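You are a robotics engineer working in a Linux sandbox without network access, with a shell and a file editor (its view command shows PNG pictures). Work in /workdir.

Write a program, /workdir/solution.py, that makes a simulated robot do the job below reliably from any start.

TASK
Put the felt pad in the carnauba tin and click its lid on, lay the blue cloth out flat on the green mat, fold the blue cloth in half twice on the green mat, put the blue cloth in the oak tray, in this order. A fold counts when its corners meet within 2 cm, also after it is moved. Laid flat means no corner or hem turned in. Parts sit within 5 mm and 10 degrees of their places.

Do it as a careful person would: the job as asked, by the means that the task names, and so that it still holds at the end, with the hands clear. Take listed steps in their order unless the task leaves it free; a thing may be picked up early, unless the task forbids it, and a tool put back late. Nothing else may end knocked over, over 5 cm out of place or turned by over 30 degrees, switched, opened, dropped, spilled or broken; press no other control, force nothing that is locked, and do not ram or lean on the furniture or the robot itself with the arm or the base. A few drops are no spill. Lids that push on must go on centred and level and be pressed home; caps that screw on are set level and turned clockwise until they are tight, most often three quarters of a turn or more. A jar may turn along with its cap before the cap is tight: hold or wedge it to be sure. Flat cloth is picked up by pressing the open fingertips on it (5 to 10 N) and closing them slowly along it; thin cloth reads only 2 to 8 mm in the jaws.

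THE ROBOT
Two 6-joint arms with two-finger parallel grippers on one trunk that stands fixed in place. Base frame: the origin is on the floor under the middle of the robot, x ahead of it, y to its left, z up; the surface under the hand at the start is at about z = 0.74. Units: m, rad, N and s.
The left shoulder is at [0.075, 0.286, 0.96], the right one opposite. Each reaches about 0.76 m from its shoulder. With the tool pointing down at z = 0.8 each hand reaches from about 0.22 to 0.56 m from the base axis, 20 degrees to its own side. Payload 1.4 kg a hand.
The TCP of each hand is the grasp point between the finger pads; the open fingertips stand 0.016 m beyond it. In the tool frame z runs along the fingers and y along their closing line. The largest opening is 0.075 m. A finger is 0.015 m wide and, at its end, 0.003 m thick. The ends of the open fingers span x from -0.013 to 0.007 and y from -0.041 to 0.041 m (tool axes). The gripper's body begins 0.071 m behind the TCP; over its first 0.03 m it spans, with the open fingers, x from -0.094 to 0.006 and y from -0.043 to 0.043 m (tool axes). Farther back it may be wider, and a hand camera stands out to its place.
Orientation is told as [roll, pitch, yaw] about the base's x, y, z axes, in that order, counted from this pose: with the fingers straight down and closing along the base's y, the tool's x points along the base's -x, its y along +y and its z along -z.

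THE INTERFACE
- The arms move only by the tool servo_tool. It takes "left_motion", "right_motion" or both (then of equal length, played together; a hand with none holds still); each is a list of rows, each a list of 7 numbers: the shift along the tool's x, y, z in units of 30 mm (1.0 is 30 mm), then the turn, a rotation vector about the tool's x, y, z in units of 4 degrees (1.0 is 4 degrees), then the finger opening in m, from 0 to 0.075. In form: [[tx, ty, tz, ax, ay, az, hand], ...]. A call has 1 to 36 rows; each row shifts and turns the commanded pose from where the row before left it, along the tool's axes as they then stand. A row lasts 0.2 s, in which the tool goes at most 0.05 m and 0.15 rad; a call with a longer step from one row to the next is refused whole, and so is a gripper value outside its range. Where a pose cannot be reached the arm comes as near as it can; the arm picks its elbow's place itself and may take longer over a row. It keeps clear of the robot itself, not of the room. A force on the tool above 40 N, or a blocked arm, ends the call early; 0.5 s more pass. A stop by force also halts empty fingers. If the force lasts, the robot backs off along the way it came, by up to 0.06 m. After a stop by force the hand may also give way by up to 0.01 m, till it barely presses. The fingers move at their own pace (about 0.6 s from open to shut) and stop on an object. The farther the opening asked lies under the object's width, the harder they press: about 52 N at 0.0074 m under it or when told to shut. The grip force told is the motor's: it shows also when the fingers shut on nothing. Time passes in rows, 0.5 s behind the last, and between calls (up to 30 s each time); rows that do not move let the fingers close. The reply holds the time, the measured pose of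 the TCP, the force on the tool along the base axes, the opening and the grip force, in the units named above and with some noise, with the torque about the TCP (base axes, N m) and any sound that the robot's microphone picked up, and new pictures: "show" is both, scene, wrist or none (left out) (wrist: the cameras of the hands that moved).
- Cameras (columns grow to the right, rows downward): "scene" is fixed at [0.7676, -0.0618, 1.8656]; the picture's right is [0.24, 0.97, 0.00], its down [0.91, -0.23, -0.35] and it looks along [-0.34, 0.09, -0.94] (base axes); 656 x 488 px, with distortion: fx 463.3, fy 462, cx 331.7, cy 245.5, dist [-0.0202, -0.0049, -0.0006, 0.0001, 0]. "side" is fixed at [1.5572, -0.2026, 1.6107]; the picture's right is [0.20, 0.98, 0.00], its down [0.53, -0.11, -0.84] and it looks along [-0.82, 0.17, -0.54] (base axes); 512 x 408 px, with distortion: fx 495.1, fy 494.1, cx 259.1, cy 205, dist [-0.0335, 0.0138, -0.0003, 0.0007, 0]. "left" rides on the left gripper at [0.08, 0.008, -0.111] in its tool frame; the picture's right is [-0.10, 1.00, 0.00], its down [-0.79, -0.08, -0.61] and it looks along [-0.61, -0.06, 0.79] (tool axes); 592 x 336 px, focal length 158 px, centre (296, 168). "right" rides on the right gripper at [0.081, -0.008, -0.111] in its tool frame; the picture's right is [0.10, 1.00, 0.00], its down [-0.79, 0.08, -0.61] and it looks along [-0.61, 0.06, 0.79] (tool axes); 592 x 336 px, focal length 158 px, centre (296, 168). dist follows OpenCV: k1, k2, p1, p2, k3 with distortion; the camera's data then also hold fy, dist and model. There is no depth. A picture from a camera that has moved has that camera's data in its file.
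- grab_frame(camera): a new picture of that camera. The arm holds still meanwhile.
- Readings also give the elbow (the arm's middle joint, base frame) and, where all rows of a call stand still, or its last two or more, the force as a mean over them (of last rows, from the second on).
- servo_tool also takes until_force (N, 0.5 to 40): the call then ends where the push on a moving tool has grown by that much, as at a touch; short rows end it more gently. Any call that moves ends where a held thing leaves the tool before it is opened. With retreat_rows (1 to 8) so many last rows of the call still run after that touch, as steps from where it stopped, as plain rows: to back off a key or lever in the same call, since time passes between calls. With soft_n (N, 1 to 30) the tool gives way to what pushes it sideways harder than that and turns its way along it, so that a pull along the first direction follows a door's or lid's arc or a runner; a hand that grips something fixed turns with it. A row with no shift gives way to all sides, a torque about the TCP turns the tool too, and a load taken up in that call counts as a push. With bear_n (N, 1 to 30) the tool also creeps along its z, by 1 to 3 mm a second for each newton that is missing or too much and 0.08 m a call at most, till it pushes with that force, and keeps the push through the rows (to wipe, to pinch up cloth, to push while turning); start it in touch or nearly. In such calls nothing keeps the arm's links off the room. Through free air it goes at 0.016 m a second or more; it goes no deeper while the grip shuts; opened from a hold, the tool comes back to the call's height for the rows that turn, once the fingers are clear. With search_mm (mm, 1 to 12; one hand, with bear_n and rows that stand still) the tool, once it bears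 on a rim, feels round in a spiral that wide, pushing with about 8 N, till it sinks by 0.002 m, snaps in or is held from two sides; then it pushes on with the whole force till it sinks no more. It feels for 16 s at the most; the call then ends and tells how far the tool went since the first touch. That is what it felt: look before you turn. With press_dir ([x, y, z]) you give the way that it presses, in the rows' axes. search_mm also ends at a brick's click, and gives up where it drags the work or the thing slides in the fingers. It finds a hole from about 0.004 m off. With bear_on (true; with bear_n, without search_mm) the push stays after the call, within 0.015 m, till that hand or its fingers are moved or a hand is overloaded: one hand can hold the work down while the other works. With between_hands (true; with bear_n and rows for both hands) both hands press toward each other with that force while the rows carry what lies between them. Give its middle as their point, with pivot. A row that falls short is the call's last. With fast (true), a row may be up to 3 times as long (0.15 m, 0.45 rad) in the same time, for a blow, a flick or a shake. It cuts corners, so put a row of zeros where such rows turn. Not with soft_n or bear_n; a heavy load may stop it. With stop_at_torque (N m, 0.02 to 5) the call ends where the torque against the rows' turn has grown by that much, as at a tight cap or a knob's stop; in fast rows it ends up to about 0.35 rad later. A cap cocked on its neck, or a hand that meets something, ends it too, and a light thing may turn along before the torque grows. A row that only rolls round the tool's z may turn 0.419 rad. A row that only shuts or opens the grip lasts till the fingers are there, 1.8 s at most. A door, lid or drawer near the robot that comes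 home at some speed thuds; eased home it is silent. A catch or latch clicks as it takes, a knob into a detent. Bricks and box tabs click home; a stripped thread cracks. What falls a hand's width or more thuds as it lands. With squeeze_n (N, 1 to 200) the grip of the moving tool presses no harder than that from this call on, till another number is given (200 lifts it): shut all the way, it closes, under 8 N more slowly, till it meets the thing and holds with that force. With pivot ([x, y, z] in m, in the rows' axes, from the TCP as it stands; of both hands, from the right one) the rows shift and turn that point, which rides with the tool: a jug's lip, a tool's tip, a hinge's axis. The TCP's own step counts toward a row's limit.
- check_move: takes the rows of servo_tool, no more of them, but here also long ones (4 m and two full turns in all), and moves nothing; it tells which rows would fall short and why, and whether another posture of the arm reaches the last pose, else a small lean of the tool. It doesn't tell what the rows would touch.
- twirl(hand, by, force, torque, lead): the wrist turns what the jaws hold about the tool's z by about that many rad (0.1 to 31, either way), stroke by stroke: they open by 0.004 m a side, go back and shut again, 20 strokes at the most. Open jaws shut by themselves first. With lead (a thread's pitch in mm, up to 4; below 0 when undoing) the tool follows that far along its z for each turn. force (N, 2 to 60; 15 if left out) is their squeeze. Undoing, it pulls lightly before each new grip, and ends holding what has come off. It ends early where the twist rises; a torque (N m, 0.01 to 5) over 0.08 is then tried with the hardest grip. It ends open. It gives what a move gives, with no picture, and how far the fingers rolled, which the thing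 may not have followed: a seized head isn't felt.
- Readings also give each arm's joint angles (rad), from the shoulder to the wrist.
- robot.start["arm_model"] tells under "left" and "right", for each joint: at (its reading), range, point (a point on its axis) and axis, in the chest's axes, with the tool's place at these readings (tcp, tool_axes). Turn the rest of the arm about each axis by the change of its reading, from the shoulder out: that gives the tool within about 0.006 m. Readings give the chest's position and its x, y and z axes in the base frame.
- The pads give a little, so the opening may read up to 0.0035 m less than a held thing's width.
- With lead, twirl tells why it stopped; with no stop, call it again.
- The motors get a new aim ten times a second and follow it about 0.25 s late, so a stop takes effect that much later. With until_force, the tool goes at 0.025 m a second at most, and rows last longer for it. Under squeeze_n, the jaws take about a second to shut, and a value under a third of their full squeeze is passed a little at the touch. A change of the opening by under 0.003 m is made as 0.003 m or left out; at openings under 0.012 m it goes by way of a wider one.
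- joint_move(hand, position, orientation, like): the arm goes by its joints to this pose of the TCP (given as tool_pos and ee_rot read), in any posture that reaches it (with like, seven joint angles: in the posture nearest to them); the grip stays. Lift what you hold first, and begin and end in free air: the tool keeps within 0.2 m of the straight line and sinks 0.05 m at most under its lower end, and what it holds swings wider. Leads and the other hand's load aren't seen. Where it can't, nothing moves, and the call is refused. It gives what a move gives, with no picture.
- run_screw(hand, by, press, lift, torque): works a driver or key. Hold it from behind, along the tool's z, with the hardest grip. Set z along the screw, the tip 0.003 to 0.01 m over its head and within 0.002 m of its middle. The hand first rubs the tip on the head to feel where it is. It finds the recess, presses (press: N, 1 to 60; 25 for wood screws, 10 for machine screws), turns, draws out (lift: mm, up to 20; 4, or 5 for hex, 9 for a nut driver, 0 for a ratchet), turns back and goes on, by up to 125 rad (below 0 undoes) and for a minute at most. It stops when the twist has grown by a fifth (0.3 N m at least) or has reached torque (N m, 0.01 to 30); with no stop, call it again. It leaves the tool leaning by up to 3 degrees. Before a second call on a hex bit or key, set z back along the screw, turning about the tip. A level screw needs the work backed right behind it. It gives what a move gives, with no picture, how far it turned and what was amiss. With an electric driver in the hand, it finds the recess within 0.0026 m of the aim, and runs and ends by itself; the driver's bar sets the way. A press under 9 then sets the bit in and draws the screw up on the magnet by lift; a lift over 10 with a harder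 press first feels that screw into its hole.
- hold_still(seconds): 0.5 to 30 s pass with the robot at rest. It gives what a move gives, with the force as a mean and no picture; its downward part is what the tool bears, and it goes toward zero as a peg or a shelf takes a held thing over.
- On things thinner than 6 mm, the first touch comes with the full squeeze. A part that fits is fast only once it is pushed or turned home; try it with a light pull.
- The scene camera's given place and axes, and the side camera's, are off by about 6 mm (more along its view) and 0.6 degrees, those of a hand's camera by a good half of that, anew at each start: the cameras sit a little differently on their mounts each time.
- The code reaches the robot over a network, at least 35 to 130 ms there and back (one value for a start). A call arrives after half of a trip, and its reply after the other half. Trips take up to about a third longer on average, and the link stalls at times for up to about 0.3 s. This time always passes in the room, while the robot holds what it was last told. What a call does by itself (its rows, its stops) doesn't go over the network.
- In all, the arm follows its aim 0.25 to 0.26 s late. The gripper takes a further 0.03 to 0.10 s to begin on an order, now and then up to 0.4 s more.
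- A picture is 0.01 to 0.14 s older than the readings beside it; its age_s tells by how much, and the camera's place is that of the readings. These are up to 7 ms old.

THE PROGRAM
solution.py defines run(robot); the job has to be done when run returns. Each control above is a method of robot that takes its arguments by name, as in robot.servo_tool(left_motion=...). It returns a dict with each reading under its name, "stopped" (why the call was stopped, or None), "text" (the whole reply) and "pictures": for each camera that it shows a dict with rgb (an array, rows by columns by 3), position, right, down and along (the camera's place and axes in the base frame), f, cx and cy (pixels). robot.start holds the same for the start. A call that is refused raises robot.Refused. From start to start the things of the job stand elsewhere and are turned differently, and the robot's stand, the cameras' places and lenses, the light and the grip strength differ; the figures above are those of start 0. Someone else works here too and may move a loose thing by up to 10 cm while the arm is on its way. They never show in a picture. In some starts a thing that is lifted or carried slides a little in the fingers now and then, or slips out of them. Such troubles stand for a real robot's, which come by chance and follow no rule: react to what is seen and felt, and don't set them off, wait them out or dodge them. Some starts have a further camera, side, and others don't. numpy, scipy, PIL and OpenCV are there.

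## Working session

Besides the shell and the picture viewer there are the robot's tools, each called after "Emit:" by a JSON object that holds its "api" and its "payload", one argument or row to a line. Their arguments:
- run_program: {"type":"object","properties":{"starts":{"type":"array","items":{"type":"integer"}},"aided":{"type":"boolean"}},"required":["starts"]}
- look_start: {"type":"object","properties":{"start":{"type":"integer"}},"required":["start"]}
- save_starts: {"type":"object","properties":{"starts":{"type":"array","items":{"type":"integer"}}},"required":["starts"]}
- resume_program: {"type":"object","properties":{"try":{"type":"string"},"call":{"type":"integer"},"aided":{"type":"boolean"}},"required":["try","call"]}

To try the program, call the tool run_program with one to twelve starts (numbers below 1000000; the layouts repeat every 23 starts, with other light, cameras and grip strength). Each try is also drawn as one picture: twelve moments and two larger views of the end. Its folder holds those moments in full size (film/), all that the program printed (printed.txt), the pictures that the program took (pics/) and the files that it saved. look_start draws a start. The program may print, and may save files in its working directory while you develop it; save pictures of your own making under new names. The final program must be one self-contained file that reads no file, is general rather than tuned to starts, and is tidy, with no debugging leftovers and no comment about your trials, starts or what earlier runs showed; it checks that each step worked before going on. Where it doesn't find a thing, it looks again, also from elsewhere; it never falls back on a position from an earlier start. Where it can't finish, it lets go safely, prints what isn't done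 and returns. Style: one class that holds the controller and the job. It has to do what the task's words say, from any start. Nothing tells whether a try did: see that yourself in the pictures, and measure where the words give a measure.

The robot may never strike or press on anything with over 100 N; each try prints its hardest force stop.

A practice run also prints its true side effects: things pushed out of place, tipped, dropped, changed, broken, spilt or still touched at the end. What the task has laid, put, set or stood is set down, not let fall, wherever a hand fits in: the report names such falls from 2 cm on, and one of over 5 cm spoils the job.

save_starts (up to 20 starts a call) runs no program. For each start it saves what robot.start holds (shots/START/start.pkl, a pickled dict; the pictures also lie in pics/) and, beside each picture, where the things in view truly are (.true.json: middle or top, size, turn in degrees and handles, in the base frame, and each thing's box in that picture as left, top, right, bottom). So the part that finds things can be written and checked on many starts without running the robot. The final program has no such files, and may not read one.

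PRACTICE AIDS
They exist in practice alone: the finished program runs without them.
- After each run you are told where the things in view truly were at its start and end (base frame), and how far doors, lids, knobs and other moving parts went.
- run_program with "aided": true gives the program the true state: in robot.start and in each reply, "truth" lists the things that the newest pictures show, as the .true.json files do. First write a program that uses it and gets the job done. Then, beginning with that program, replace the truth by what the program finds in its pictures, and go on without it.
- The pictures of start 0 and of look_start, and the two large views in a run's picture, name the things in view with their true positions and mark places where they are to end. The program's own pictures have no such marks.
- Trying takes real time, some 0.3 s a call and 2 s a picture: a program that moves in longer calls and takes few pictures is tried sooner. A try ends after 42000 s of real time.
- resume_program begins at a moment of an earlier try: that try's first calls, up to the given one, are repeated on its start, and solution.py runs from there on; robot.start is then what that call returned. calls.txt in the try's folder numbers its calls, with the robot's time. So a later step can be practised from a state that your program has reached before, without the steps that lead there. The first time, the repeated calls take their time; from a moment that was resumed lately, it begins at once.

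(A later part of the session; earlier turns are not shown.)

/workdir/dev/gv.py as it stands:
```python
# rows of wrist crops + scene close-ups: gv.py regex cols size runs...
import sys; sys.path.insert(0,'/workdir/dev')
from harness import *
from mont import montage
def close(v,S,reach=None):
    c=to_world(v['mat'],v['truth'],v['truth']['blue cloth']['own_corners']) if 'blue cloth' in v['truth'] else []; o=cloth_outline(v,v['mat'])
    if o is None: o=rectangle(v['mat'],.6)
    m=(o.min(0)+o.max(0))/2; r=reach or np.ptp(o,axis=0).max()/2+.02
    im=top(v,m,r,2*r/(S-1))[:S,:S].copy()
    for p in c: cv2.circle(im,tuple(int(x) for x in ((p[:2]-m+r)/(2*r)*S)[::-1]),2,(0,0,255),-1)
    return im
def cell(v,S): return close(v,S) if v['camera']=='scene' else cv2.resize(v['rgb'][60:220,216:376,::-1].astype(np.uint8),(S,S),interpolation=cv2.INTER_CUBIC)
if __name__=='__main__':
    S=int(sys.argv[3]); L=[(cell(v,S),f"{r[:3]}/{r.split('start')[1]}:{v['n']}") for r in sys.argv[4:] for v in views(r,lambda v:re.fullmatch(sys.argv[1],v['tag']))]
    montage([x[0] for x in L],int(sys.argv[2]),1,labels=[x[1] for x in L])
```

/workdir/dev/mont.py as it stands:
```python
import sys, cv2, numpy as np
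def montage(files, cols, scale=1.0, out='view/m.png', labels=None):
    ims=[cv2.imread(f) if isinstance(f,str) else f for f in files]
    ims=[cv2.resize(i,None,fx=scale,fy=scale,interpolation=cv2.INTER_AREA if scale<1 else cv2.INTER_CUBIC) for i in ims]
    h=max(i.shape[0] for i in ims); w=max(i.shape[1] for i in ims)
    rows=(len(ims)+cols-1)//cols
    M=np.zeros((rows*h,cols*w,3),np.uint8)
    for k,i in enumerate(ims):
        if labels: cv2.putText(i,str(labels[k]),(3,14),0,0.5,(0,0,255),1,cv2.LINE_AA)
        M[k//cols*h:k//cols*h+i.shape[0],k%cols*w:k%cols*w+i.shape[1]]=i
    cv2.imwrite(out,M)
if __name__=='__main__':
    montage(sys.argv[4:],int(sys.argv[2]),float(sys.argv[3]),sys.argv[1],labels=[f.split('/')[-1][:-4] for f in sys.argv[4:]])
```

```bash
cd /workdir; cat src/60_tray.py src/42_cloth_vision.py
```

```text
    def views_of(self, place, height):
        """Pictures of a place, one after the other: the scene camera's, then the right hand's from above."""
        self.park()
        yield self.look("scene")
        for shift in ([0.0, 0.0], [-0.06, 0.06], [0.0, -0.08]):
            point = at_height(place + shift, TABLE + height)
            self.travel({"right": self.nearest_to("right", leaning(point, outward("right", point), -0.4))}, rest=1)
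            yield self.look("right")

    # ------------------------------------------------------------ the tray

    def see_tray(self, near):
        for view in self.views_of(near, 0.2):
            tray = find_tray(view, self.mat)
            if tray is not None:
                self.tray = tray
                return
        raise RuntimeError("the oak tray was not found")

    def wall_grip(self, goal):
        """The poses from and to which to slide the tray, by the wall that lies most in line with its middle."""
        grips = []
        for side, along in product(np.pi * np.array([0.5, 1, 1.5]), np.linspace(-0.07, 0.07, 8)):
            wall = TRAY_WALL * heading(side) + along * heading(side + np.pi / 2)
            first, last = from_frame(self.tray, wall), from_frame(goal, wall)
            facing = outward("right", (first + last) / 2)
            yaw = facing + wrapped(self.tray[2] + side + np.pi / 2 - facing, np.pi)
            ends = [self.reaching("right", at_height(place, TRAY_FLOOR + 0.015), yaw=yaw + angle)
                    for place, angle in ((first, 0), (last, wrapped(goal[2] - self.tray[2])))]
            if all(end is not None for end in ends):
                lever = abs(aside(first, last, from_frame(self.tray, [0.04, 0])))
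                grips.append((lever + 0.3 * max(end[2, 2] for end in ends), *ends))
        if not grips:
            raise RuntimeError("the tray is out of reach")
        return min(grips, key=lambda grip: grip[0])[1:]

    def slide_tray(self, goal):
        """Slides the tray over the bench into this frame."""
        for within in (0.012, 0.015, 0.018, 0.022, 0.026):
            if length(goal[:2] - self.tray[:2]) < within and abs(wrapped(goal[2] - self.tray[2])) < 6 * within:
                return
            start, end = self.wall_grip(goal)
            self.travel({"right": shifted(start, 0.025 * UP)}, opening=0.028)
            self.settle({"right": shifted(start, 0.025 * UP)}, within=0.003)
            self.go("right", start, speed=0.08)
            self.go("right", None, opening=0.0, squeeze_n=200)
            if self.width("right") > 0.004:
                self.go("right", end, speed=0.06, rest=2)
                self.settle({"right": end}, within=0.003, tries=1)
                self.go("right", self.pose("right"))
            self.let_go("right", opening=0.024)
            self.see_tray(goal[:2])
        raise RuntimeError("the tray would not slide")

    def plan_bench(self):
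        """Chooses where the tray stands during the work, and over which corner of its well the cloth will come."""
        reach = from_frame(self.tray, list(product((-TRAY_OUTER, TRAY_LEDGE), (-TRAY_OUTER, TRAY_OUTER))))
        away = min(0, self.spot[1] - CLOTH / 2 - 0.045 - reach[:, 1].max())
        plans = []
        for corner, hindrance in ((-1, 0.6), (1, 0.15), (3, 0.0), (5, 0.0)):
            way = self.tray[2] + corner * np.pi / 4
            start = self.tray[0] + RUN_UP * np.cos(way)
            ahead = np.clip(start, max(self.mat[0] - 0.12, 0.35), 0.6) - start
            plans.append((abs(wrapped(way - np.pi / 2)) + hindrance + 4 * abs(ahead), ahead, corner * np.pi / 4))
        _, ahead, self.entry = min(plans)
        to_bench_edge = min(0, self.mat[0] - MAT / 2 - 0.015 - reach[:, 0].min())
        return self.tray + [max(ahead, to_bench_edge), away, 0]

    # ------------------------------------------------------------ pad, tin and lid

    def spy(self, view, thing, near, reach):
        """The middle of the top of pad or lid, if it shows near a place."""
        for within in (reach, 0.02):
            on_tin = thing is LID and length(near - self.tin) < 0.02
            level = SEAT if on_tin else level_at(self.tray, near)
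            near = find_round(view, thing, near, within, level, thing.look)
            if near is None:
                return None
        return at_height(near, level + thing.height)

    def seek(self, thing):
        middle = from_frame(self.tray, [0.07, 0])
        for view in self.views_of(middle, 0.16):
            top = self.spy(view, thing, middle, 0.3)
            if top is not None:
                return top
        raise RuntimeError(f"the {thing.name} was not found")

    def seek_tin(self):
        ledge = from_frame(self.tray, [(TRAY_OUTER + TRAY_LEDGE) / 2, 0])
        for view in self.views_of(ledge, 0.16):
            self.tin = find_round(view, TIN, ledge, 0.12, LEDGE_TOP, TIN.look)
            if self.tin is not None and self.see_tin(TIN.look):
                return
        raise RuntimeError("the tin was not found")

    def see_tin(self, look):
        """Measures the open tin's place from close by; tells whether its inside has this look."""
        for height in (0.035, 0.06):
            above = self.reaching("right", at_height(self.tin, RIM + height), 0.2)
            if above is None:
                raise RuntimeError("the tin is out of reach")
            self.travel({"right": above}, height=above[2, 3], opening=OPEN, rest=1)
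            place = find_round(self.look("right"), TIN, self.tin, 0.03, LEDGE_TOP, look)
            if place is not None:
                self.tin = place
                return True
        return False

    def grip_round(self, top, opening):
        """The pose at a round thing's top that keeps the fingers off tin and walls, with a lean that suits the tin."""
        def cramped(twist):
            fingers = rectangle(np.r_[top[:2], outward("right", top) + twist], (0.024, opening + 0.01))
            walls = abs(abs(into_frame(self.tray, fingers)).max(axis=1) - TRAY_WALL) - 0.005
            return 0.002 * abs(twist) - min(walls.min(), length(fingers - self.tin).min() - 0.034, 0.006)

        for twist, lean in product(sorted(np.arange(-1.5, 1.6, 0.25), key=cramped), np.arange(0.1, 0.8, 0.04)):
            grip = leaning(top, outward("right", top) + twist, lean)
            at_tin = leaning(at_height(self.tin, SEAT), outward("right", self.tin), lean)
            if all(self.can_reach("right", shifted(pose, up * UP)) for pose in (grip, at_tin) for up in (-0.02, 0.05)):
                return grip, at_tin
        raise RuntimeError("a part lies out of reach")

    def fetch(self, thing):
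        """Picks pad or lid up once it stays where it was seen; the pose that holds it on the tin's seat, or None."""
        top, opening = self.seek(thing), 2 * thing.radius + 0.016
        for _ in range(5):
            grip, at_tin = self.grip_round(top, opening)
            self.travel({"right": shifted(grip, 0.012 * UP)}, height=TRAY_TOP + 0.045, opening=opening, rest=2)
            seen, top = top, self.spy(self.look("right"), thing, top[:2], 0.12)
            if top is None:
                top = self.seek(thing)
            elif length(top - seen) < 0.008:
                break
        else:
            return None
        self.settle({"right": placed(grip, top + 0.005 * UP)})
        self.settle({"right": placed(grip, top - thing.bite * UP)}, tries=2)
        self.go("right", None, opening=0.0, squeeze_n=thing.squeeze)
        depth = top[2] - self.tip("right")[2]
        if self.holds(thing):
            self.go("right", placed(grip, at_height(top, max(top[2], TRAY_TOP + thing.height))), speed=0.1)
        if self.holds(thing):
            return shifted(at_tin, (thing.height - depth) * UP)
        self.let_go("right", opening=opening)
        return None

    def holds(self, thing):
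        return -0.011 < self.width("right") - 2 * thing.radius < 0.005

    def bring(self, thing, seated):
        """Carries pad or lid over the tin; the seated pose, corrected for how it sits in the fingers, or None."""
        above = shifted(seated, 0.02 * UP)
        self.go("right", shifted(above, at_height(0.06 * unit(self.tip("right")[:2] - self.tin), 0)), above,
                speed=0.1, rest=1)
        view = self.look("right")
        tip = self.tip("right")
        middle = find_round(view, thing, tip, 0.015, tip[2] + SEAT - seated[2, 3], "felt", "metal")
        if not self.holds(thing):
            self.let_go("right", opening=OPEN)
            return None
        return seated if middle is None else shifted(seated, at_height(tip[:2] - middle, 0))

    def release_pad(self, seated):
        """Lowers the pad into the tin as far as the fingers can still open over its rim."""
        self.settle({"right": placed(seated, at_height(seated[:3, 3], RIM + 0.015))}, within=0.001)
        for height in (0.005, 0.009, 0.013):
            self.settle({"right": placed(seated, at_height(seated[:3, 3], RIM + height))}, tries=2)
            self.go("right", None, opening=0.048)
            if self.width("right") > 0.045:
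                break
            self.go("right", None, opening=0.0)
        self.withdraw("right")

    def put_pad_in_tin(self):
        self.seek_tin()
        for _ in range(5):
            seated = self.fetch(PAD)
            seated = None if seated is None else self.bring(PAD, seated)
            if seated is not None:
                self.release_pad(seated)
            if self.see_tin(PAD.look):
                return
        raise RuntimeError("the pad would not go into the tin")

    def seat_lid(self, seated):
        """Hooks the tilted lid over the tin's near rim and rolls it level; tells whether it sank onto its seat."""
        yaw, middle = yaw_of(seated), at_height(self.tin, SEAT + LID.height / 2)

        def held(out, up, tilt=0.0):
            swing = tilted(pose_of(middle, np.eye(3)), yaw, tilt) @ shifted(seated, -middle)
            return shifted(swing, at_height(out * heading(yaw), up))

        self.go("right", held(-0.008, 0.027, 0.33))
        self.settle({"right": held(-0.008, 0.012, 0.33)})
        self.settle({"right": held(0.003, 0.011, 0.33)})
        self.go("right", held(0.008, 0.001), held(0.0, -0.005), rows=6, rest=1)
        print("OFF seat %.1f" % ((self.tip("right")[2] - seated[2, 3]) * 1000))
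        return self.tip("right")[2] < seated[2, 3] + 0.004

    def press_home(self):
        """Bears down harder and harder until a click is heard, then eases off."""
        pose = self.pose("right")
        for force in range(9, 46, 4):
            if self.clicked or not self.go("right", pushing("right", pose, -force * UP), rows=2):
                break
        print("OFF click", force, self.clicked)
        self.go("right", pose, rows=3)

    def put_lid_on(self):
        for _ in range(4):
            seated = self.fetch(LID)
            for miss in ([0, 0], [-2, 2], [-2, -2], [3, 0], [0, 4], [0, -4]):
                aim = None if seated is None else self.bring(LID, seated)
                self.clicked = False
                if aim is None:
                    break
                if self.seat_lid(shifted(aim, turn("z", yaw_of(aim)) @ at_height(miss, 0) / 1000)) or self.clicked:
                    self.press_home()
                if self.clicked:
                    break
                self.go("right", shifted(aim, 0.03 * UP), speed=0.08)
            self.let_go("right", opening=OPEN)
            top = self.spy(self.look("right"), LID, self.tin, 0.02)
            print("OFF lid", None if top is None else ((top[:2] - self.tin) * 1000).round())
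            if self.clicked and top is not None:
                return
        raise RuntimeError("the lid would not click on")

# ---------------------------------------------------------------- the cloth in pictures

def cloth_outline(view, mat):
    """Places 2 mm apart round the cloth, anticlockwise; None if it does not show."""
    places = grid(mat[:2] + [0.0, 0.05], 0.6, 0.002)
    blue = (from_above(view, "blue", places, TABLE + 0.003) > BLUE) & (into_frame(mat, places)[..., 0] > -MAT / 2 - 0.05)
    mask = largest_patch(morph(morph(blue, cv2.MORPH_OPEN, 1), cv2.MORPH_CLOSE, 5))
    if mask.sum() < 1000:
        return None
    line = ndimage.gaussian_filter1d(outlines(mask)[0], 1.5, axis=0, mode="wrap")
    line = places[0, 0] + 0.002 * line[:, ::-1]
    along = np.cumsum(length(line - np.roll(line, 1, axis=0)))
    steps = np.arange(0, along[-1], 0.002)
    return np.stack([np.interp(steps, along, part, period=along[-1]) for part in line.T], axis=-1)


def spread_of(outline):
    """The share of the cloth's area that its outline covers."""
    return cv2.contourArea(outline.astype(np.float32)) / CLOTH ** 2


def tips_of(outline):
    """Where the outline juts out: place, inner angle and the way inward."""
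    ahead = unit(np.roll(outline, -20, axis=0) - np.roll(outline, -4, axis=0))
    behind = unit(np.roll(outline, 20, axis=0) - np.roll(outline, 4, axis=0))
    angles = (bearing(behind) - bearing(ahead)) % (2 * np.pi)
    chords = length(np.roll(outline, -14, axis=0) - np.roll(outline, 14, axis=0))
    sharpest = (chords == ndimage.minimum_filter1d(chords, 21, mode="wrap")) & (angles < 2.6)
    return [Tip(outline[index], angles[index], heading(bearing(ahead[index]) + angles[index] / 2))
            for index in np.flatnonzero(sharpest)]


def four_corners(outline):
    """Corners of the four straight sides that fit the outline, and how far it strays from them."""
    box = cv2.boxPoints(cv2.minAreaRect(outline.astype(np.float32) * 1000)) / 1000
    corners = box[np.argsort(bearing(box - box.mean(axis=0)))].astype(float)
    corners = np.roll(corners, -np.argmax([unit(second - first)[0] for first, second in sides_of(corners)]), axis=0)
    for _ in range(3):
        gaps = abs(np.array([aside(first, second, outline) for first, second in sides_of(corners)]))
        lines = []
        for side in range(4):
            points = outline[gaps.argmin(axis=0) == side].astype(np.float32) * 1000
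            if len(points) < 10:
                return corners, CLOTH
            dx, dy, x, y = cv2.fitLine(points, cv2.DIST_L1, 0, 0.01, 0.01).ravel()
            lines.append([dy, -dx, (dx * y - dy * x) / 1000])
        crossings = np.cross(np.roll(lines, 1, axis=0), lines)
        if abs(crossings[:, 2]).min() < 0.5:
            return corners, CLOTH
        corners = (crossings[:, :2] / crossings[:, 2:]).astype(float)
    return corners, max(gaps.min(axis=0).max(), 0.7 * length(outline[:, None] - corners).min(axis=0).max())


def corner_tip(corners, index):
    ways = unit(corners[[index - 1, (index + 1) % 4]] - corners[index])
    return Tip(corners[index], np.pi / 2, unit(ways.sum(axis=0)))


def side_middle(view, first, second):
    """The middle of a side of the cloth: at the woven stripe next to halfway, where one shows."""
    middle, along = (first + second) / 2, unit(second - first)
    steps, depths = np.arange(-0.024, 0.0241, 0.001), np.linspace(0.008, 0.03, 12)
    places = middle + steps[:, None, None] * along + depths[:, None] * heading(bearing(along) + np.pi / 2)
    light = sample(view["rgb"][..., 0], project(view, at_height(places, TABLE + 0.004))).mean(axis=1)
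    light = ndimage.gaussian_filter1d(light, 2)
    return middle + steps[light.argmax()] * along * (light.max() > 1.15 * np.median(light))


def halving_line(view, corners):
    """A tip for each hand at the middles of the left and right sides, such that the hands face each other."""
    right, left = side_middle(view, *corners[:2]), side_middle(view, *corners[2:])
    across = unit(right - left)
    return {"left": Tip(left, np.pi, across, bearing(across)), "right": Tip(right, np.pi, -across, bearing(-across))}


def misshape(outline, size):
    """How far an outline is from a rectangle of this size along x and y."""
    corners, stray = four_corners(outline)
    sides = length(np.roll(corners, -1, axis=0) - corners)
    return max(stray, abs(sides - np.tile(size, 2)).max() / 2)


def laying(drop):
    """Distances from the end, and heights, at which to lay down cloth that hangs so far, and draw it taut."""
    return (drop + 0.07, drop + 0.04), (drop + 0.045, drop - 0.015), (0.1, 0.04), (0.0, 0.005)
```

```bash
cd /workdir; cat src/30_vision.py src/40_tray_vision.py; cat dev/harness.py dev/full.py dev/batch_full.py dev/ed.py build.sh
```

```text
# ---------------------------------------------------------------- pictures

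def camera_pose(picture):
    axes = np.array([picture["right"], picture["down"], picture["along"]]).T
    return pose_of(picture["position"], Rotation.from_matrix(axes).as_matrix())


def distorted(view, flat):
    k1, k2, p1, p2, k3 = view["dist"]
    x, y = flat[..., 0], flat[..., 1]
    r2 = x * x + y * y
    scale = 1 + r2 * (k1 + r2 * (k2 + r2 * k3))
    return np.stack([x * scale + 2 * p1 * x * y + p2 * (r2 + 2 * x * x),
                     y * scale + 2 * p2 * x * y + p1 * (r2 + 2 * y * y)], axis=-1)


def project(view, points):
    local = carried(np.linalg.inv(view["pose"]), points)
    flat = local[..., :2] / np.maximum(local[..., 2:], 1e-3)
    return (distorted(view, flat) if view["dist"].any() else flat) * view["focal"] + view["centre"]


def sight_lines(view, pixels):
    """Rays through the pixels, in the camera's axes."""
    seen = (np.asarray(pixels, float) - view["centre"]) / view["focal"]
    flat = seen.copy()
    for _ in range(4 if view["dist"].any() else 0):
        flat += seen - distorted(view, flat)
    return at_height(flat, 1.0)


def on_plane(view, pixels, height):
    rays = sight_lines(view, pixels) @ view["pose"][:3, :3].T
    origin = view["pose"][:3, 3]
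    return (origin + rays * (height - origin[2]) / np.minimum(rays[..., 2:], -1e-3))[..., :2]


def sample(image, pixels):
    """The image at a 2-D array of pixel places; NaN outside of it."""
    return cv2.remap(image.astype(np.float32), pixels.astype(np.float32), None, cv2.INTER_LINEAR,
                     borderMode=cv2.BORDER_CONSTANT, borderValue=(np.nan,) * 4)


def grid(middle, reach, step):
    """A square of places on the table; its rows run with x, its columns with y."""
    line = np.arange(-reach, reach + step / 2, step)
    return np.stack(np.meshgrid(line, line, indexing="ij"), axis=-1) + np.asarray(middle)[:2]


def pixel_grid(view):
    return np.moveaxis(np.indices(view["rgb"].shape[:2])[::-1], 0, -1)


def chroma(rgb):
    """Logarithms of red and of blue against green."""
    logs = np.log(cv2.GaussianBlur(rgb, (0, 0), 0.7) + 6)
    return logs[..., ::2] - logs[..., 1:2]


def disc(radius):
    return cv2.getStructuringElement(cv2.MORPH_ELLIPSE, (2 * int(radius) + 1,) * 2)


def morph(mask, operation, radius):
    return cv2.morphologyEx(mask.astype(np.uint8), operation, disc(radius)) > 0


def largest_patch(mask):
    labels, count = ndimage.label(mask)
    return labels == 1 + np.bincount(labels.ravel())[1:].argmax() if count else mask


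def outlines(mask):
    found = cv2.findContours(mask.astype(np.uint8), cv2.RETR_EXTERNAL, cv2.CHAIN_APPROX_NONE)[0]
    return [line[:, 0].astype(float) for line in sorted(found, key=len, reverse=True)]


def over_bench(view):
    places = on_plane(view, pixel_grid(view), TABLE)
    return (abs(places[..., 0] - 0.52) < 0.36) & (abs(places[..., 1] + 0.08) < 0.55)


def mat_tint(view, mat):
    """The mat's colour in this camera, found as what is greener than the bench; None if unseen."""
    colours, light, bench = chroma(view["rgb"]), view["rgb"].min(axis=2), over_bench(view)
    if bench.sum() < 2000:
        return None
    white = np.median(colours[bench & (light >= np.percentile(light[bench], 85))], axis=0)
    green = bench & (colours < white - 0.05).all(axis=2) & (light > 40)
    if mat is not None:
        green &= abs(into_frame(mat, on_plane(view, pixel_grid(view), TABLE))).max(axis=2) < MAT / 2
    return np.median(colours[green], axis=0) if green.sum() > 2500 else None


def mat_edge(view):
    """Pixels, to a fraction, where the mat borders on the bare bench."""
    green = (length(view["colour"]) < 0.09) & over_bench(view) & (view["grey"] > 40)
    steps = np.arange(-4, 4.01, 0.25)
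    found = [np.empty((0, 2))]
    for line in outlines(morph(green, cv2.MORPH_OPEN, 2)):
        if len(line) < 60:
            break
        normal = unit(np.roll(line, -4, axis=0) - np.roll(line, 4, axis=0))[:, ::-1] * [-1, 1]
        across = line[:, None] + steps[:, None] * normal[:, None]
        grey, beyond = sample(view["grey"], across), sample(view["colour"], across)[:, -3]
        dark, bright = grey[:, :5].mean(axis=1), grey[:, -6:].mean(axis=1)
        good = (bright > 1.2 * dark) & (beyond > 0.03).all(axis=1) & np.isfinite(grey).all(axis=1)
        rise = (grey[good] - dark[good, None]) / (bright - dark)[good, None]
        offset = steps[-1] + 0.125 - 0.25 * np.clip(2 * rise - 0.5, 0, 1).sum(axis=1)
        found.append(line[good] + offset[:, None] * normal[good])
    found = np.concatenate(found)
    return found[::max(1, len(found) // 70)]


def off_mat_edge(pose, rays, mat):
    """By what angle each ray of a camera passes the nearest edge of the mat."""
    corners = carried(np.linalg.inv(pose), at_height(rectangle(mat, MAT), TABLE))
    normals = np.cross(corners, np.roll(corners, -1, axis=0))
    misses = rays @ (normals / length(normals[:, :2])[:, None]).T
    return misses[np.arange(len(rays)), abs(misses).argmin(axis=1)]


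def find_mat(view):
    """The mat's frame; None unless enough of its edge shows."""
    edge = on_plane(view, mat_edge(view), TABLE)
    if len(edge) < 40:
        return None
    bounds = np.percentile(edge, [4, 96], axis=0)

    def misfit(frame):
        return abs(into_frame(frame, edge)).max(axis=1) - MAT / 2

    fits = [least_squares(misfit, [*middle, yaw], loss="cauchy", f_scale=0.004)
            for middle in (bounds[0] + MAT / 2, bounds[1] - MAT / 2) for yaw in (-0.4, 0, 0.4)]
    best = min(fits, key=lambda fit: fit.cost)
    return np.r_[best.x[:2], wrapped(best.x[2], np.pi / 2)] if np.median(abs(best.fun)) < 0.006 else None


def gripper_shape(views, expected):
    """The open gripper's pixels in its own camera, and those of its two fingertips."""
    grey = np.percentile([view["grey"] for view in views], 70, axis=0)
    tips = []
    for column, row in expected.astype(int):
        patch = cv2.resize(grey[row - 16:row + 25, column - 20:column + 21], None, fx=4, fy=4,
                           interpolation=cv2.INTER_CUBIC)
        dark, bright = np.percentile(patch[-20:], 10), np.median(patch[:50])
        rows, columns = np.nonzero(largest_patch(patch < (dark + bright) / 2))
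        end = np.array([columns[rows < rows.min() + 6].mean() + 0.5, rows.min()])
        tips.append(end / 4 - 0.5 + [column - 20, row - 16])
    body = largest_patch(morph(grey < 0.6 * dark + 0.4 * bright, cv2.MORPH_OPEN, 1))
    return morph(ndimage.binary_fill_holes(body), cv2.MORPH_DILATE, 4), np.array(tips)


# ---------------------------------------------------------------- the tray and its things in pictures

def from_above(view, name, places, height):
    """A channel of the picture at places of one height; NaN where they do not show."""
    pixels = project(view, at_height(places, height))
    values = sample(view[name], pixels)
    values[sample(view["blind"], pixels) > 0] = np.nan
    return values


def matched(image, pattern):
    return cv2.filter2D(image.astype(np.float32), -1, pattern.astype(np.float32), borderType=cv2.BORDER_CONSTANT)


def edge_votes(view, places, height, patterns):
    """For each pattern (weights, bearings of its normals) and place, how well edges of the picture run along it."""
    logs = np.log(from_above(view, "rgb", places, height) + 10)
    slope = np.nan_to_num(cv2.Sobel(logs, -1, 0, 1, ksize=5) + 1j * cv2.Sobel(logs, -1, 1, 0, ksize=5))
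    edges = (slope ** 2).sum(axis=2) / ((abs(slope) ** 2).sum(axis=2) + 100)
    return np.array([(matched(edges.real, weights * np.cos(2 * normals))
                      + matched(edges.imag, weights * np.sin(2 * normals))) / weights.sum()
                     for weights, normals in patterns])


def beyond_tray(tray, places):
    """How far places lie outside of the tray."""
    along, across = np.moveaxis(into_frame(tray, places), -1, 0)
    return np.max([along - TRAY_LEDGE, -along - TRAY_OUTER, abs(across) - TRAY_OUTER], axis=0)


def level_at(tray, place):
    """The height of what a small thing stands on there."""
    if beyond_tray(tray, place) > 0:
        return TABLE
    return LEDGE_TOP if into_frame(tray, place)[0] > TRAY_OUTER else TRAY_FLOOR


def find_tray(view, mat):
    """The tray's frame (the middle of its well, heading for its ledge); None unless most of it shows."""
    places, offset = grid(mat[:2] - [0, 0.15], 0.6, 0.004), (TRAY_LEDGE - TRAY_OUTER) / 2
    colour = from_above(view, "blue", places, LEDGE_TOP)
    wood = (colour < WOOD) & (into_frame(mat, places)[..., 0] > -MAT / 2 - 0.04)
    gaps = ndimage.label(~morph(wood, cv2.MORPH_CLOSE, 2))[0]
    wood = morph((gaps == 0) | (np.bincount(gaps.ravel()) < 3000)[gaps], cv2.MORPH_OPEN, 3)
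    votes, yaws, scores = np.where(wood, 0.5, -0.5) * np.isfinite(colour), np.radians(np.arange(0, 180, 6)), []
    for yaw in yaws:
        beyond = beyond_tray(np.r_[-offset * heading(yaw), yaw], grid([0, 0], 0.24, 0.004))
        inside, around = beyond < -0.004, abs(beyond - 0.02) < 0.014
        scores.append(matched(votes, inside / inside.sum() - around / around.sum()))
    if np.max(scores) < 0.6:
        return None
    best, row, column = np.unravel_index(np.argmax(scores), np.shape(scores))
    middle, yaws = places[row, column], yaws[best] + np.radians(np.arange(-7, 8))
    places, offsets, toward = grid(middle, 0.24, 0.002), grid([0, 0], 0.17, 0.002), view["pose"][:2, 3] - middle

    def square(yaw, size, facing):
        normals = yaw + np.round((bearing(offsets) - yaw) / (np.pi / 2)) * np.pi / 2
        weights = np.exp(-((length(offsets) * np.cos(bearing(offsets) - normals) - size) / 0.002) ** 2)
        return weights * (facing * heading(normals) @ toward >= 0), normals

    scores = sum(edge_votes(view, places, height, (square(yaw, size, facing) for yaw in yaws)) / (1 + abs(facing))
                 for height, size, facing in ((TRAY_TOP, TRAY_INNER, 0), (TRAY_TOP, TRAY_OUTER, 0),
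                                              (TRAY_FLOOR, TRAY_INNER, -1), (TABLE, TRAY_OUTER, 1)))
    scores *= abs(length(places - middle) - offset) < 0.03
    best, row, column = np.unravel_index(scores.argmax(), scores.shape)
    well = places[row, column]
    return np.r_[well, yaws[best] - np.pi * ((middle - well) @ heading(yaws[best]) < 0)]


def find_round(view, thing, near, reach, level, *looks):
    """The middle of a round thing that stands near a place and whose top has one of these looks, or None."""
    places, offsets = grid(near, reach + 0.04, 0.001), grid([0, 0], 0.032, 0.001)
    rim = np.exp(-((length(offsets) - thing.radius) / 0.001) ** 2)
    foot = rim * (offsets @ (view["pose"][:2, 3] - near[:2]) > 0)
    scores = (edge_votes(view, places, level + thing.height, [(rim, bearing(offsets))])
              + 0.4 * edge_votes(view, places, level, [(foot, bearing(offsets))]))[0]
    peaks = (scores == ndimage.maximum_filter(scores, 41)) & (scores > 0.42) & (length(places - near[:2]) < reach)
    for row, column in np.argwhere(peaks)[np.argsort(-scores[peaks])]:
        patch = np.s_[row - 2:row + 3, column - 2:column + 3]
        weights = np.maximum(scores[patch] - 0.9 * scores[row, column], 0)
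        middle = np.tensordot(weights, places[patch]) / weights.sum()
        if look_of(view, middle, level + thing.height) in looks:
            return middle
    return None


def look_of(view, middle, height):
    """What a round top shows: wax (or wood), felt or metal; None if it is hidden."""
    rings = middle + np.array([0.004, 0.008, 0.012, 0.036, 0.042])[:, None, None] * heading(np.arange(0, 6.28, 0.2))
    colour, grey = (np.ma.masked_invalid(from_above(view, name, rings, height)) for name in ("blue", "grey"))
    colour, light = np.ma.median(colour[:3]), np.ma.median(grey[:3]) / np.ma.median(grey[3:])
    if grey[:3].count() < 30 or colour > BLUE:
        return None
    return "wax" if colour < -0.38 else "felt" if colour > -0.09 and light < 0.88 else "metal"


import sys, os, time, pickle, copy, traceback, shutil, re
sys.path[:0]=['/workdir','/workdir/dev']
import job
from job import *
np.set_printoptions(precision=3,suppress=True,linewidth=220)
class Spy:
    def __init__(s,robot): s.r=robot; s.start=robot.start; s.Refused=robot.Refused; s.n=0; s.truth={}; s.take(robot.start); s.job=None; s.states={}; s.t=robot.start.get('time_s',0)
    def take(s,r):
        for t in r.get('truth') or []: s.truth[t['name']+(' floor' if t['name']=='oak tray' and 'top' in t else '')]=t
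    def __getattr__(s,name):
        def f(**kw):
            if s.job: s.states[s.n]={k:(v if k=='gripper' else copy.deepcopy(v)) for k,v in s.job.__dict__.items() if k not in('robot','views','scene')}
            t=time.time(); r=getattr(s.r,name)(**kw); s.n+=1; s.take(r)
            if name in('servo_tool','joint_move'):
                j=s.job; j.note(r); who=[f.name for f in traceback.extract_stack()[:-1] if f.name not in('play','move','go','travel')][-1]
                extra=[l for l in r['text'].split('\n') if 'reach' in l or not re.match(r'(left|right)[_ ]|time_s|chest|stopped in',l)]
                print(f"#{s.n} t{r['time_s']:.0f}+{r['time_s']-s.t:.1f} {who}",*[f"{h[0]}{j.tip(h)} F{np.round(r[h+'_wrist_force']).astype(int)} w{r[h+'_gripper_width']*1000:.1f} g{r[h+'_grasp_force']:.0f}" for h in SIDE if h+'_motion' in kw or kw.get('hand')==h],(r['stopped'] or '')[:75],*extra)
                s.t=r['time_s']
            return r
        return f
class Dev(Job):
    def __init__(s,robot,state=None):
        spy=Spy(robot); s.views=[]
        if state is None: super().__init__(spy)
        else: s.__dict__.update(state); s.robot=spy
        spy.job=s
    def look(s,camera,tag=None):
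        v=super().look(camera); tag=tag or traceback.extract_stack()[-2].name
        name=f'v/{s.robot.n:03d}_{camera}_{tag}.png'; os.makedirs('v',exist_ok=True); cv2.imwrite(name,v['rgb'][:,:,::-1].astype(np.uint8))
        s.views.append(dict({k:x for k,x in v.items() if k not in('rgb','grey','colour','blue')},name=name,n=s.robot.n,camera=camera,tag=tag,tint=s.tint[camera],truth=copy.deepcopy(s.robot.truth),mat=s.mat,tray=s.tray,hands={h:s.pose(h) for h in SIDE},widths={h:s.width(h) for h in SIDE}))
        return v
    def snap(s,tag,*cams):
        for c in cams:
            try: s.look(c,tag)
            except s.robot.Refused: pass
        if 'blue cloth' in s.robot.truth: print('   ',tag,s.corners().round(3).tolist(),s.robot.truth['blue cloth'].get('lies_open'),s.robot.truth['blue cloth']['top_z'])
    def w(s,p): return to_world(s.mat,s.robot.truth,p)
    def corners(s): return s.w(s.robot.truth['blue cloth']['own_corners'])
    def true(s,name): return s.w(s.robot.truth[name]['centre'])
    def fit_arm(s,hand,views):
        t=time.process_time(); r=super().fit_arm(hand,views); print('fit',hand,'px',r,'cpu %.1f'%(time.process_time()-t),((s.errors[hand]-USUAL_ERRORS)/ERROR_SPREAD).round(1)); return r
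def to_world(mat,truth,p):
    p=np.array(p,float); m=truth['green mat']['top']; p[...,:2]=from_frame(mat,p[...,:2]-m[:2]); return p
def start_no(): return int(re.search(r'start(\d+)',os.getcwd()).group(1))
def drive(robot,fn,resume=None,cls=Dev):
    out=sys.stdout; sys.stdout=open('log.txt','w',buffering=1); shutil.copy('/workdir/job.py','job_used.py'); t=time.time()
    j=cls(robot,state_at(*resume) if resume else None); msg=None
    if resume: j.robot.n=resume[1]
    try: msg=fn(j)
    except Exception as e: traceback.print_exc(file=sys.stdout); msg='EXC '+repr(e)
    finally:
        j.robot.states[j.robot.n]={k:v for k,v in j.__dict__.items() if k not in('robot','views','scene')}
        pickle.dump(j.views,open('views.pkl','wb')); pickle.dump(j.robot.states,open('states.pkl','wb')); print('RESULT',msg); sys.stdout=out
    print(msg or '','real %.0f cpu %.0f'%(time.time()-t,time.process_time()))
def views(run,pick=lambda v:True):
    for v in pickle.load(open(f'/workdir/runs/{run}/views.pkl','rb')):
        if not pick(v): continue
        v['rgb']=cv2.imread(f'/workdir/runs/{run}/'+v['name'])[:,:,::-1].astype(np.float32); v['grey']=v['rgb'].mean(2)
        v['colour']=chroma(v['rgb'])-(v['tint'] if v['tint'] is not None else (-.15,-.22)); v['blue']=v['colour'][...,1]-v['colour'][...,0]
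        yield v
def top(v,middle,reach,step=0.001,z=TABLE):
    return np.nan_to_num(sample(v['rgb'],project(v,at_height(grid(middle,reach,step),z))))[:,:,::-1].astype(np.uint8).copy()
def offline(run,n):
    j=Job.__new__(Job); j.__dict__.update(state_at(run,n)); return j
def state_at(run,n):
    S=pickle.load(open(f'/workdir/runs/{run}/states.pkl','rb')); return dict(dict(grips={}),**S[n])|dict(aim=S[n-1]['aim'],opening=S[n-1]['opening'])
from harness import *
def run_no(): return int(os.path.basename(os.getcwd())[:3])
def S(x): return str((np.asarray(x)*1000).round().astype(int).tolist()).replace(' ','')
class Lab(Dev):
    def mark(s,tag):
        s.look('left' if tag!='towed' else 'right',tag)
        if tag=='two': s.look('right',tag); print('OFF w',*['%.1f'%(s.width(h)*1000) for h in SIDE])
        if tag=='hang': print('OFF drop',S(np.mean([s.tip(h)[2] for h in SIDE])-s.corners()[:,2]))
        if tag=='towed': t=s.corners(); print('OFF w%.1f %.0f'%(s.width('right')*1000,length(t[:,None]-t).max()*1000))
    def half(s,tag):
        o=s.see_cloth(); s.views[-1]['tag']=tag; t=s.corners(); D=length(t[:,None]-t)
        pr=sorted([(a,b) if t[a,2]>t[b,2] else (b,a) for a in range(4) for b in range(a) if D[a,b]<.12],key=lambda p:-t[p[0],1])
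        print('OFF',tag,'#%d'%s.robot.n,S([t[a]-t[b] for a,b in pr])); return four_corners(o)[0],(max(D[a,b] for a,b in pr) if len(pr)==2 else 1)
    def square(s,tag,c):
        s.views[-1]['tag']=tag; t=s.corners(); t=t[np.argsort(t[:,2])]; f=np.r_[t.mean(0)[:2],bearing(c[2]-c[0])-np.pi/4]; d=length(t[:,None]-t).max()
        print('OFF',tag,'#%d'%s.robot.n,S(np.c_[into_frame(f,t),t[:,2]-t[0,2]]),'=%.0f'%(d*1000)); return d
    def begin(s):
        s.calibrate(); s.spot=np.clip([.44,0],s.mat[:2]-.035,s.mat[:2]+.03); s.see_tray(s.mat[:2]-[0,.33]); s.home=s.tray
    def small(s):
        s.put_pad_in_tin(); print('OFF pad t%d'%s.robot.t,S(s.true('felt pad')-s.true('carnauba wax tin')))
        s.put_lid_on(); print('OFF t%d'%s.robot.t,S(s.true('carnauba tin lid')-s.true('carnauba wax tin')))
import sys; sys.path.insert(0,'/workdir/dev')
from full import *
def exp(j):
    j.begin()
    try: j.small()
    except RuntimeError as e: print('OFF',e)
    j.slide_tray(j.plan_bench())
    for k in range(2):
        c=j.flatten(); print('OFF NL flat t%d #%d'%(j.robot.t,j.robot.n),j.robot.truth['blue cloth']['lies_open'])
        j.fold_once(c); c,d=j.half('f1')
        if d<.03:
            j.swivel(c,np.array([j.spot[0],np.clip(0,j.mat[1]-.1,j.mat[1]+.1)])); c,d=j.half('sw')
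            j.fold_again(c,*([(0,(.018,.018)),()][k])); c=j.see_square(-2.36); d=j.square('f2',c)
        if k==0: j.hang_out(corner_tip(c,2),.04,.028)
    if d<.05:
        c=j.line_up(c); j.square('up',c); print('OFF entry',round(np.degrees(j.entry))); j.tow(c); c=j.see_square(j.tray[2]+j.entry+np.pi); j.square('in',c)
        j.slide_tray(j.home); c=j.see_square(j.tray[2]+j.entry+np.pi); j.square('home',c)
def run(robot): drive(robot,exp,cls=Lab)
def sub(f,a,b):
    f='/workdir/src/'+f; s=open(f).read(); assert s.count(a)==1,(f,a,s.count(a)); open(f,'w').write(s.replace(a,b))
def between(f,a,b,new):
    f='/workdir/src/'+f; s=open(f).read(); i=s.index(a); k=s.index(b,i+1) if b else len(s); open(f,'w').write(s[:i]+new+s[k:])
#!/bin/bash
cd /workdir; cat src/*.py > job.py; python3 -c "import job"
```

```bash
cd /workdir; ls -t dev | head -120 | tr '\n' ' '; echo; ls runs | cut -c1-3 | uniq -c | awk '{printf "%s:%s ",$2,$1}'; echo; ls runs/066_start0; cat dev/sq.py dev/pick.py dev/of.py
```

```text
pick.py f1v.py sq.py batch_full.py __pycache__ of.py full.py pv.py pw.py sp.py fold2.py gv.py fold1.py fv.py fl.py harness.py cv.py fv2.py wv.py reach2.py ed.py lay.py sv.py st.py kp2.py kp.py fr.py cal5.py cal4.py probe.pkl cal3.py a.py tips.py cal2.py cal.pkl cal.py col.py ex.py kin.py lib.py mont.py ov.py 
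003:1 004:1 005:6 006:4 007:4 008:4 009:2 010:3 011:4 012:6 013:6 014:8 015:1 016:1 017:8 018:1 019:1 020:1 021:1 022:1 023:1 024:1 025:1 026:1 027:1 028:1 029:1 030:1 031:1 032:1 033:1 034:10 035:1 036:1 037:1 038:1 039:1 040:1 041:1 042:1 043:1 044:1 045:1 046:1 047:1 048:1 049:1 050:1 051:1 052:1 053:1 054:1 055:1 056:1 057:1 058:1 059:1 060:1 061:1 062:1 063:1 064:12 065:12 066:10 
calls.txt
film
film.png
job_used.py
log.txt
pics
printed.txt
solution.py
states.pkl
v
views.pkl
# sequence of scene views in a fixed window: sq.py size cols from to runs
import sys; sys.path.insert(0,'/workdir/dev')
from harness import *
from mont import montage
S=int(sys.argv[1]); L=[]
for r in sys.argv[5:]:
    log=open(f'runs/{r}/log.txt').read()
    for v in views(r,lambda v:v['camera']=='scene' and v['tag'] not in('calibrate','views_of') and int(sys.argv[3])<=v['n']<=int(sys.argv[4])):
        m=np.array([.49,.08]); R=.35; im=top(v,m,R,2*R/(S-1))[:S,:S].copy()
        if 'blue cloth' in v['truth']:
            for p in to_world(v['mat'],v['truth'],v['truth']['blue cloth']['own_corners']): cv2.circle(im,tuple(int(x) for x in ((p[:2]-m+R)/(2*R)*S)[::-1]),2,(0,0,255),-1)
        L.append((im,f"{r.split('start')[1]}:{v['n']}"))
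montage([x[0] for x in L],int(sys.argv[2]),1,labels=[x[1] for x in L])
# pick.py size cols run:n,n,n ...
import sys; sys.path.insert(0,'/workdir/dev')
from gv import *
S=int(sys.argv[1]); L=[]
for a in sys.argv[3:]:
    r,ns=a.split(':'); r=r.replace('/','_start'); ns=[int(n) for n in ns.split(',')]
    for v in views(r,lambda v:v['n'] in ns):
        o=cloth_outline(v,v['mat']) if v['camera']=='scene' else None
        L.append((cell(v,S),f"{r.split('start')[1]}:{v['n']} {v['truth'].get('blue cloth',{}).get('lies_open')}"+(' %.0f'%(misshape(o,(CLOTH,CLOTH))*1000) if o is not None else '')))
montage([x[0] for x in L],int(sys.argv[2]),1,labels=[x[1] for x in L])
import sys,glob,os
for a in sys.argv[1:]:
  for p in sorted(glob.glob(f'/workdir/runs/{a}' if '_' in a else f'/workdir/runs/{a}_*'),key=lambda p:int(p.split('start')[1])):
    r=os.path.basename(p); print(r[:3]+'/'+r.split('start')[1],' | '.join(l[4:].strip() for l in open(p+'/log.txt') if l.startswith(('OFF','RESULT EXC'))).replace('| NL','\n   '))
```

```bash
cd /workdir; python3 dev/of.py 066 | cut -c1-900
```

```text
066/0 pad t52 [-1,-2,8] | seat 0.3 | click 25 True | lid [ 2. -2.] | t87 [0,0,18] 
    flat t261 #147 0.97 | w 2.4 2.4 | drop [133,129,129,135] | f1 #163 [[53,5,0],[26,1,1]] 
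    flat t487 #250 0.96 | w 3.4 2.5 | drop [129,132,121,116] | f1 #266 [[-6,-6,12],[16,7,0]] | sw #273 [[5,-8,9],[-4,11,0]] | w 3.7 3.0 | drop [151,125,119,112] | f2 #294 [[-2,7,0],[-14,-4,0],[1,5,1],[15,-8,12]] =31 | up #300 [[-1,6,0],[-13,-1,0],[0,3,3],[14,-9,15]] =32 | entry 45 | w3.2 37 | w3.2 45 | in #313 [[-3,5,0],[-2,-16,4],[18,-10,7],[-13,22,9]] =45 | home #314 [[-3,5,0],[-2,-16,4],[18,-10,7],[-13,22,9]] =45
066/1 pad t53 [-2,2,19] | seat 3.6 | click 45 False | seat 3.6 | click 45 False | seat 2.2 | click 45 False | seat 0.1 | click 45 False | seat 0.8 | click 45 False | seat 0.5 | click 45 False | lid None | the lid was not found 
    flat t382 #253 0.99 | w 2.9 2.6 | drop [128,136,126,116] | f1 #268 [[10,-12,12],[-6,-4,13]] | sw #275 [[14,8,13],[3,-6,13]] | w 3.2 3.2 | drop [128,132,166,127] | f2 #292 [[-27,4,0],[12,-12,0],[7,1,5],[7,7,15]] =42 
    flat t671 #378 0.97 | w 2.9 3.2 | drop [131,136,121,115] | f1 #393 [[-10,-13,1],[-3,-25,1]] | sw #400 [[11,-4,3],[23,0,2]] | w 3.8 3.8 | drop [132,101,110,116] | f2 #420 [[-4,-1,0],[16,-5,8],[8,0,9],[-20,6,11]] =38 | up #432 [[-5,0,0],[-12,3,7],[15,-5,8],[2,2,11]] =28 | entry 225 | w3.8 29 | w3.8 32 | in #446 [[9,-7,0],[7,4,2],[3,7,7],[-19,-5,14]] =31 | home #447 [[9,-7,0],[7,4,2],[3,7,7],[-19,-5,14]] =31
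066/2 pad t53 [1,0,8] | seat -0.0 | click 25 True | lid [1. 0.] | t83 [0,0,18] 
    flat t322 #180 0.97 | w 2.4 2.8 | drop [134,116,126,128] | f1 #195 [[-15,2,3],[-8,4,3]] | sw #202 [[-5,-15,4],[-6,-8,4]] | w 3.7 3.6 | drop [150,116,128,131] | f2 #219 [[2,2,0],[-13,7,0],[-8,5,6],[20,-15,6]] =40 
    flat t658 #322 0.96 | w 2.9 2.4 | drop [122,118,119,138] | f1 #338 [[13,-16,2],[-16,-9,9]] | sw #345 [[16,10,1],[8,-15,10]] | w 3.8 2.8 | drop [176,97,104,107] | f2 #366 [[-25,-2,0],[52,-20,1],[-13,14,2],[-14,9,10]] =78
066/4 pad t59 [19,4,30] | seat 8.2 | seat 7.6 | seat 7.4 | seat 7.0 | seat 6.8 | seat 6.2 | lid None | the lid was not found | LT EXC RuntimeError('the cloth would not lie flat')
066/6 pad t53 [0,1,8] | seat 0.1 | click 21 True | lid [1. 1.] | t86 [0,0,18] | LT EXC RuntimeError('the cloth would not lie flat')
066/7 pad t55 [-1,-2,8] | seat 2.1 | click 21 True | lid [ 1. -1.] | t88 [0,0,18] | LT EXC RuntimeError('the cloth would not lie flat')
066/11 pad t54 [-1,1,8] | seat 0.4 | click 21 True | lid [ 2. -1.] | t87 [0,0,18] 
    flat t226 #135 1.0 | w 2.9 2.5 | drop [130,136,124,125] | f1 #151 [[15,-7,9],[0,-2,2]] | sw #158 [[10,15,11],[2,0,1]] | w 3.0 3.4 | drop [135,139,163,134] | f2 #175 [[-38,-8,0],[26,-12,5],[6,8,7],[6,11,14]] =64 
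    flat t542 #272 0.97 | w 3.0 2.5 | drop [123,131,124,128] | f1 #287 [[6,30,0],[-12,-17,0]] | up #299 [[57,160,0],[40,135,0],[-57,-153,0],[-41,-142,0]] =333 | entry 135 | in #322 [[57,160,0],[40,135,0],[-57,-153,0],[-40,-142,0]] =333 | home #345 [[72,152,0],[55,127,0],[-70,-144,0],[-58,-135,11]] =328
066/12 pad t60 [1,0,8] | seat 0.5 | click 25 True | lid [2. 1.] | t96 [0,0,18] 
    flat t486 #252 0.99 | w 2.9 2.2 | drop [152,125,131,127] | f1 #267 [[-6,-8,0],[58,-23,7]] 
    flat t924 #437 0.96 | w 2.9 2.4 | drop [137,139,127,125] | f1 #453 [[-7,14,3],[20,-12,6]] | sw #460 [[-15,-5,3],[11,20,6]] | w 3.7 3.2 | drop [104,107,125,105] | f2 #482 [[11,-6,0],[-5,-2,1],[-5,1,15],[-2,7,17]] =25 | up #494 [[-4,-2,0],[12,-6,1],[-5,2,16],[-3,7,17]] =26 | entry 45 | w3.2 28 | w3.2 22 | in #508 [[12,-4,0],[-5,8,6],[-5,-3,11],[-3,0,14]] =22 | home #521 [[12,-4,0],[-6,7,5],[-4,-3,11],[-2,0,14]] =22
066/16 pad t54 [1,0,8] | seat -0.3 | click 21 True | lid [3. 0.] | t84 [0,0,18] | LT EXC AttributeError("'NoneType' object has no attribute 'astype'")
066/21 pad t51 [2,1,8] | seat 0.2 | click 21 True | lid [ 1. -1.] | t83 [0,0,18] 
    flat t295 #167 0.99 | w 2.3 7.0 | drop [138,141,126,131] | f1 #182 [[-11,12,5],[-15,-16,0]] | sw #189 [[-15,-10,4],[-16,18,1]] | w 4.4 3.2 | drop [148,122,133,120] | f2 #208 [[-9,15,0],[23,-31,2],[-10,19,9],[-4,-3,10]] =61 | LT EXC RuntimeError('the cloth would not lie flat')
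```

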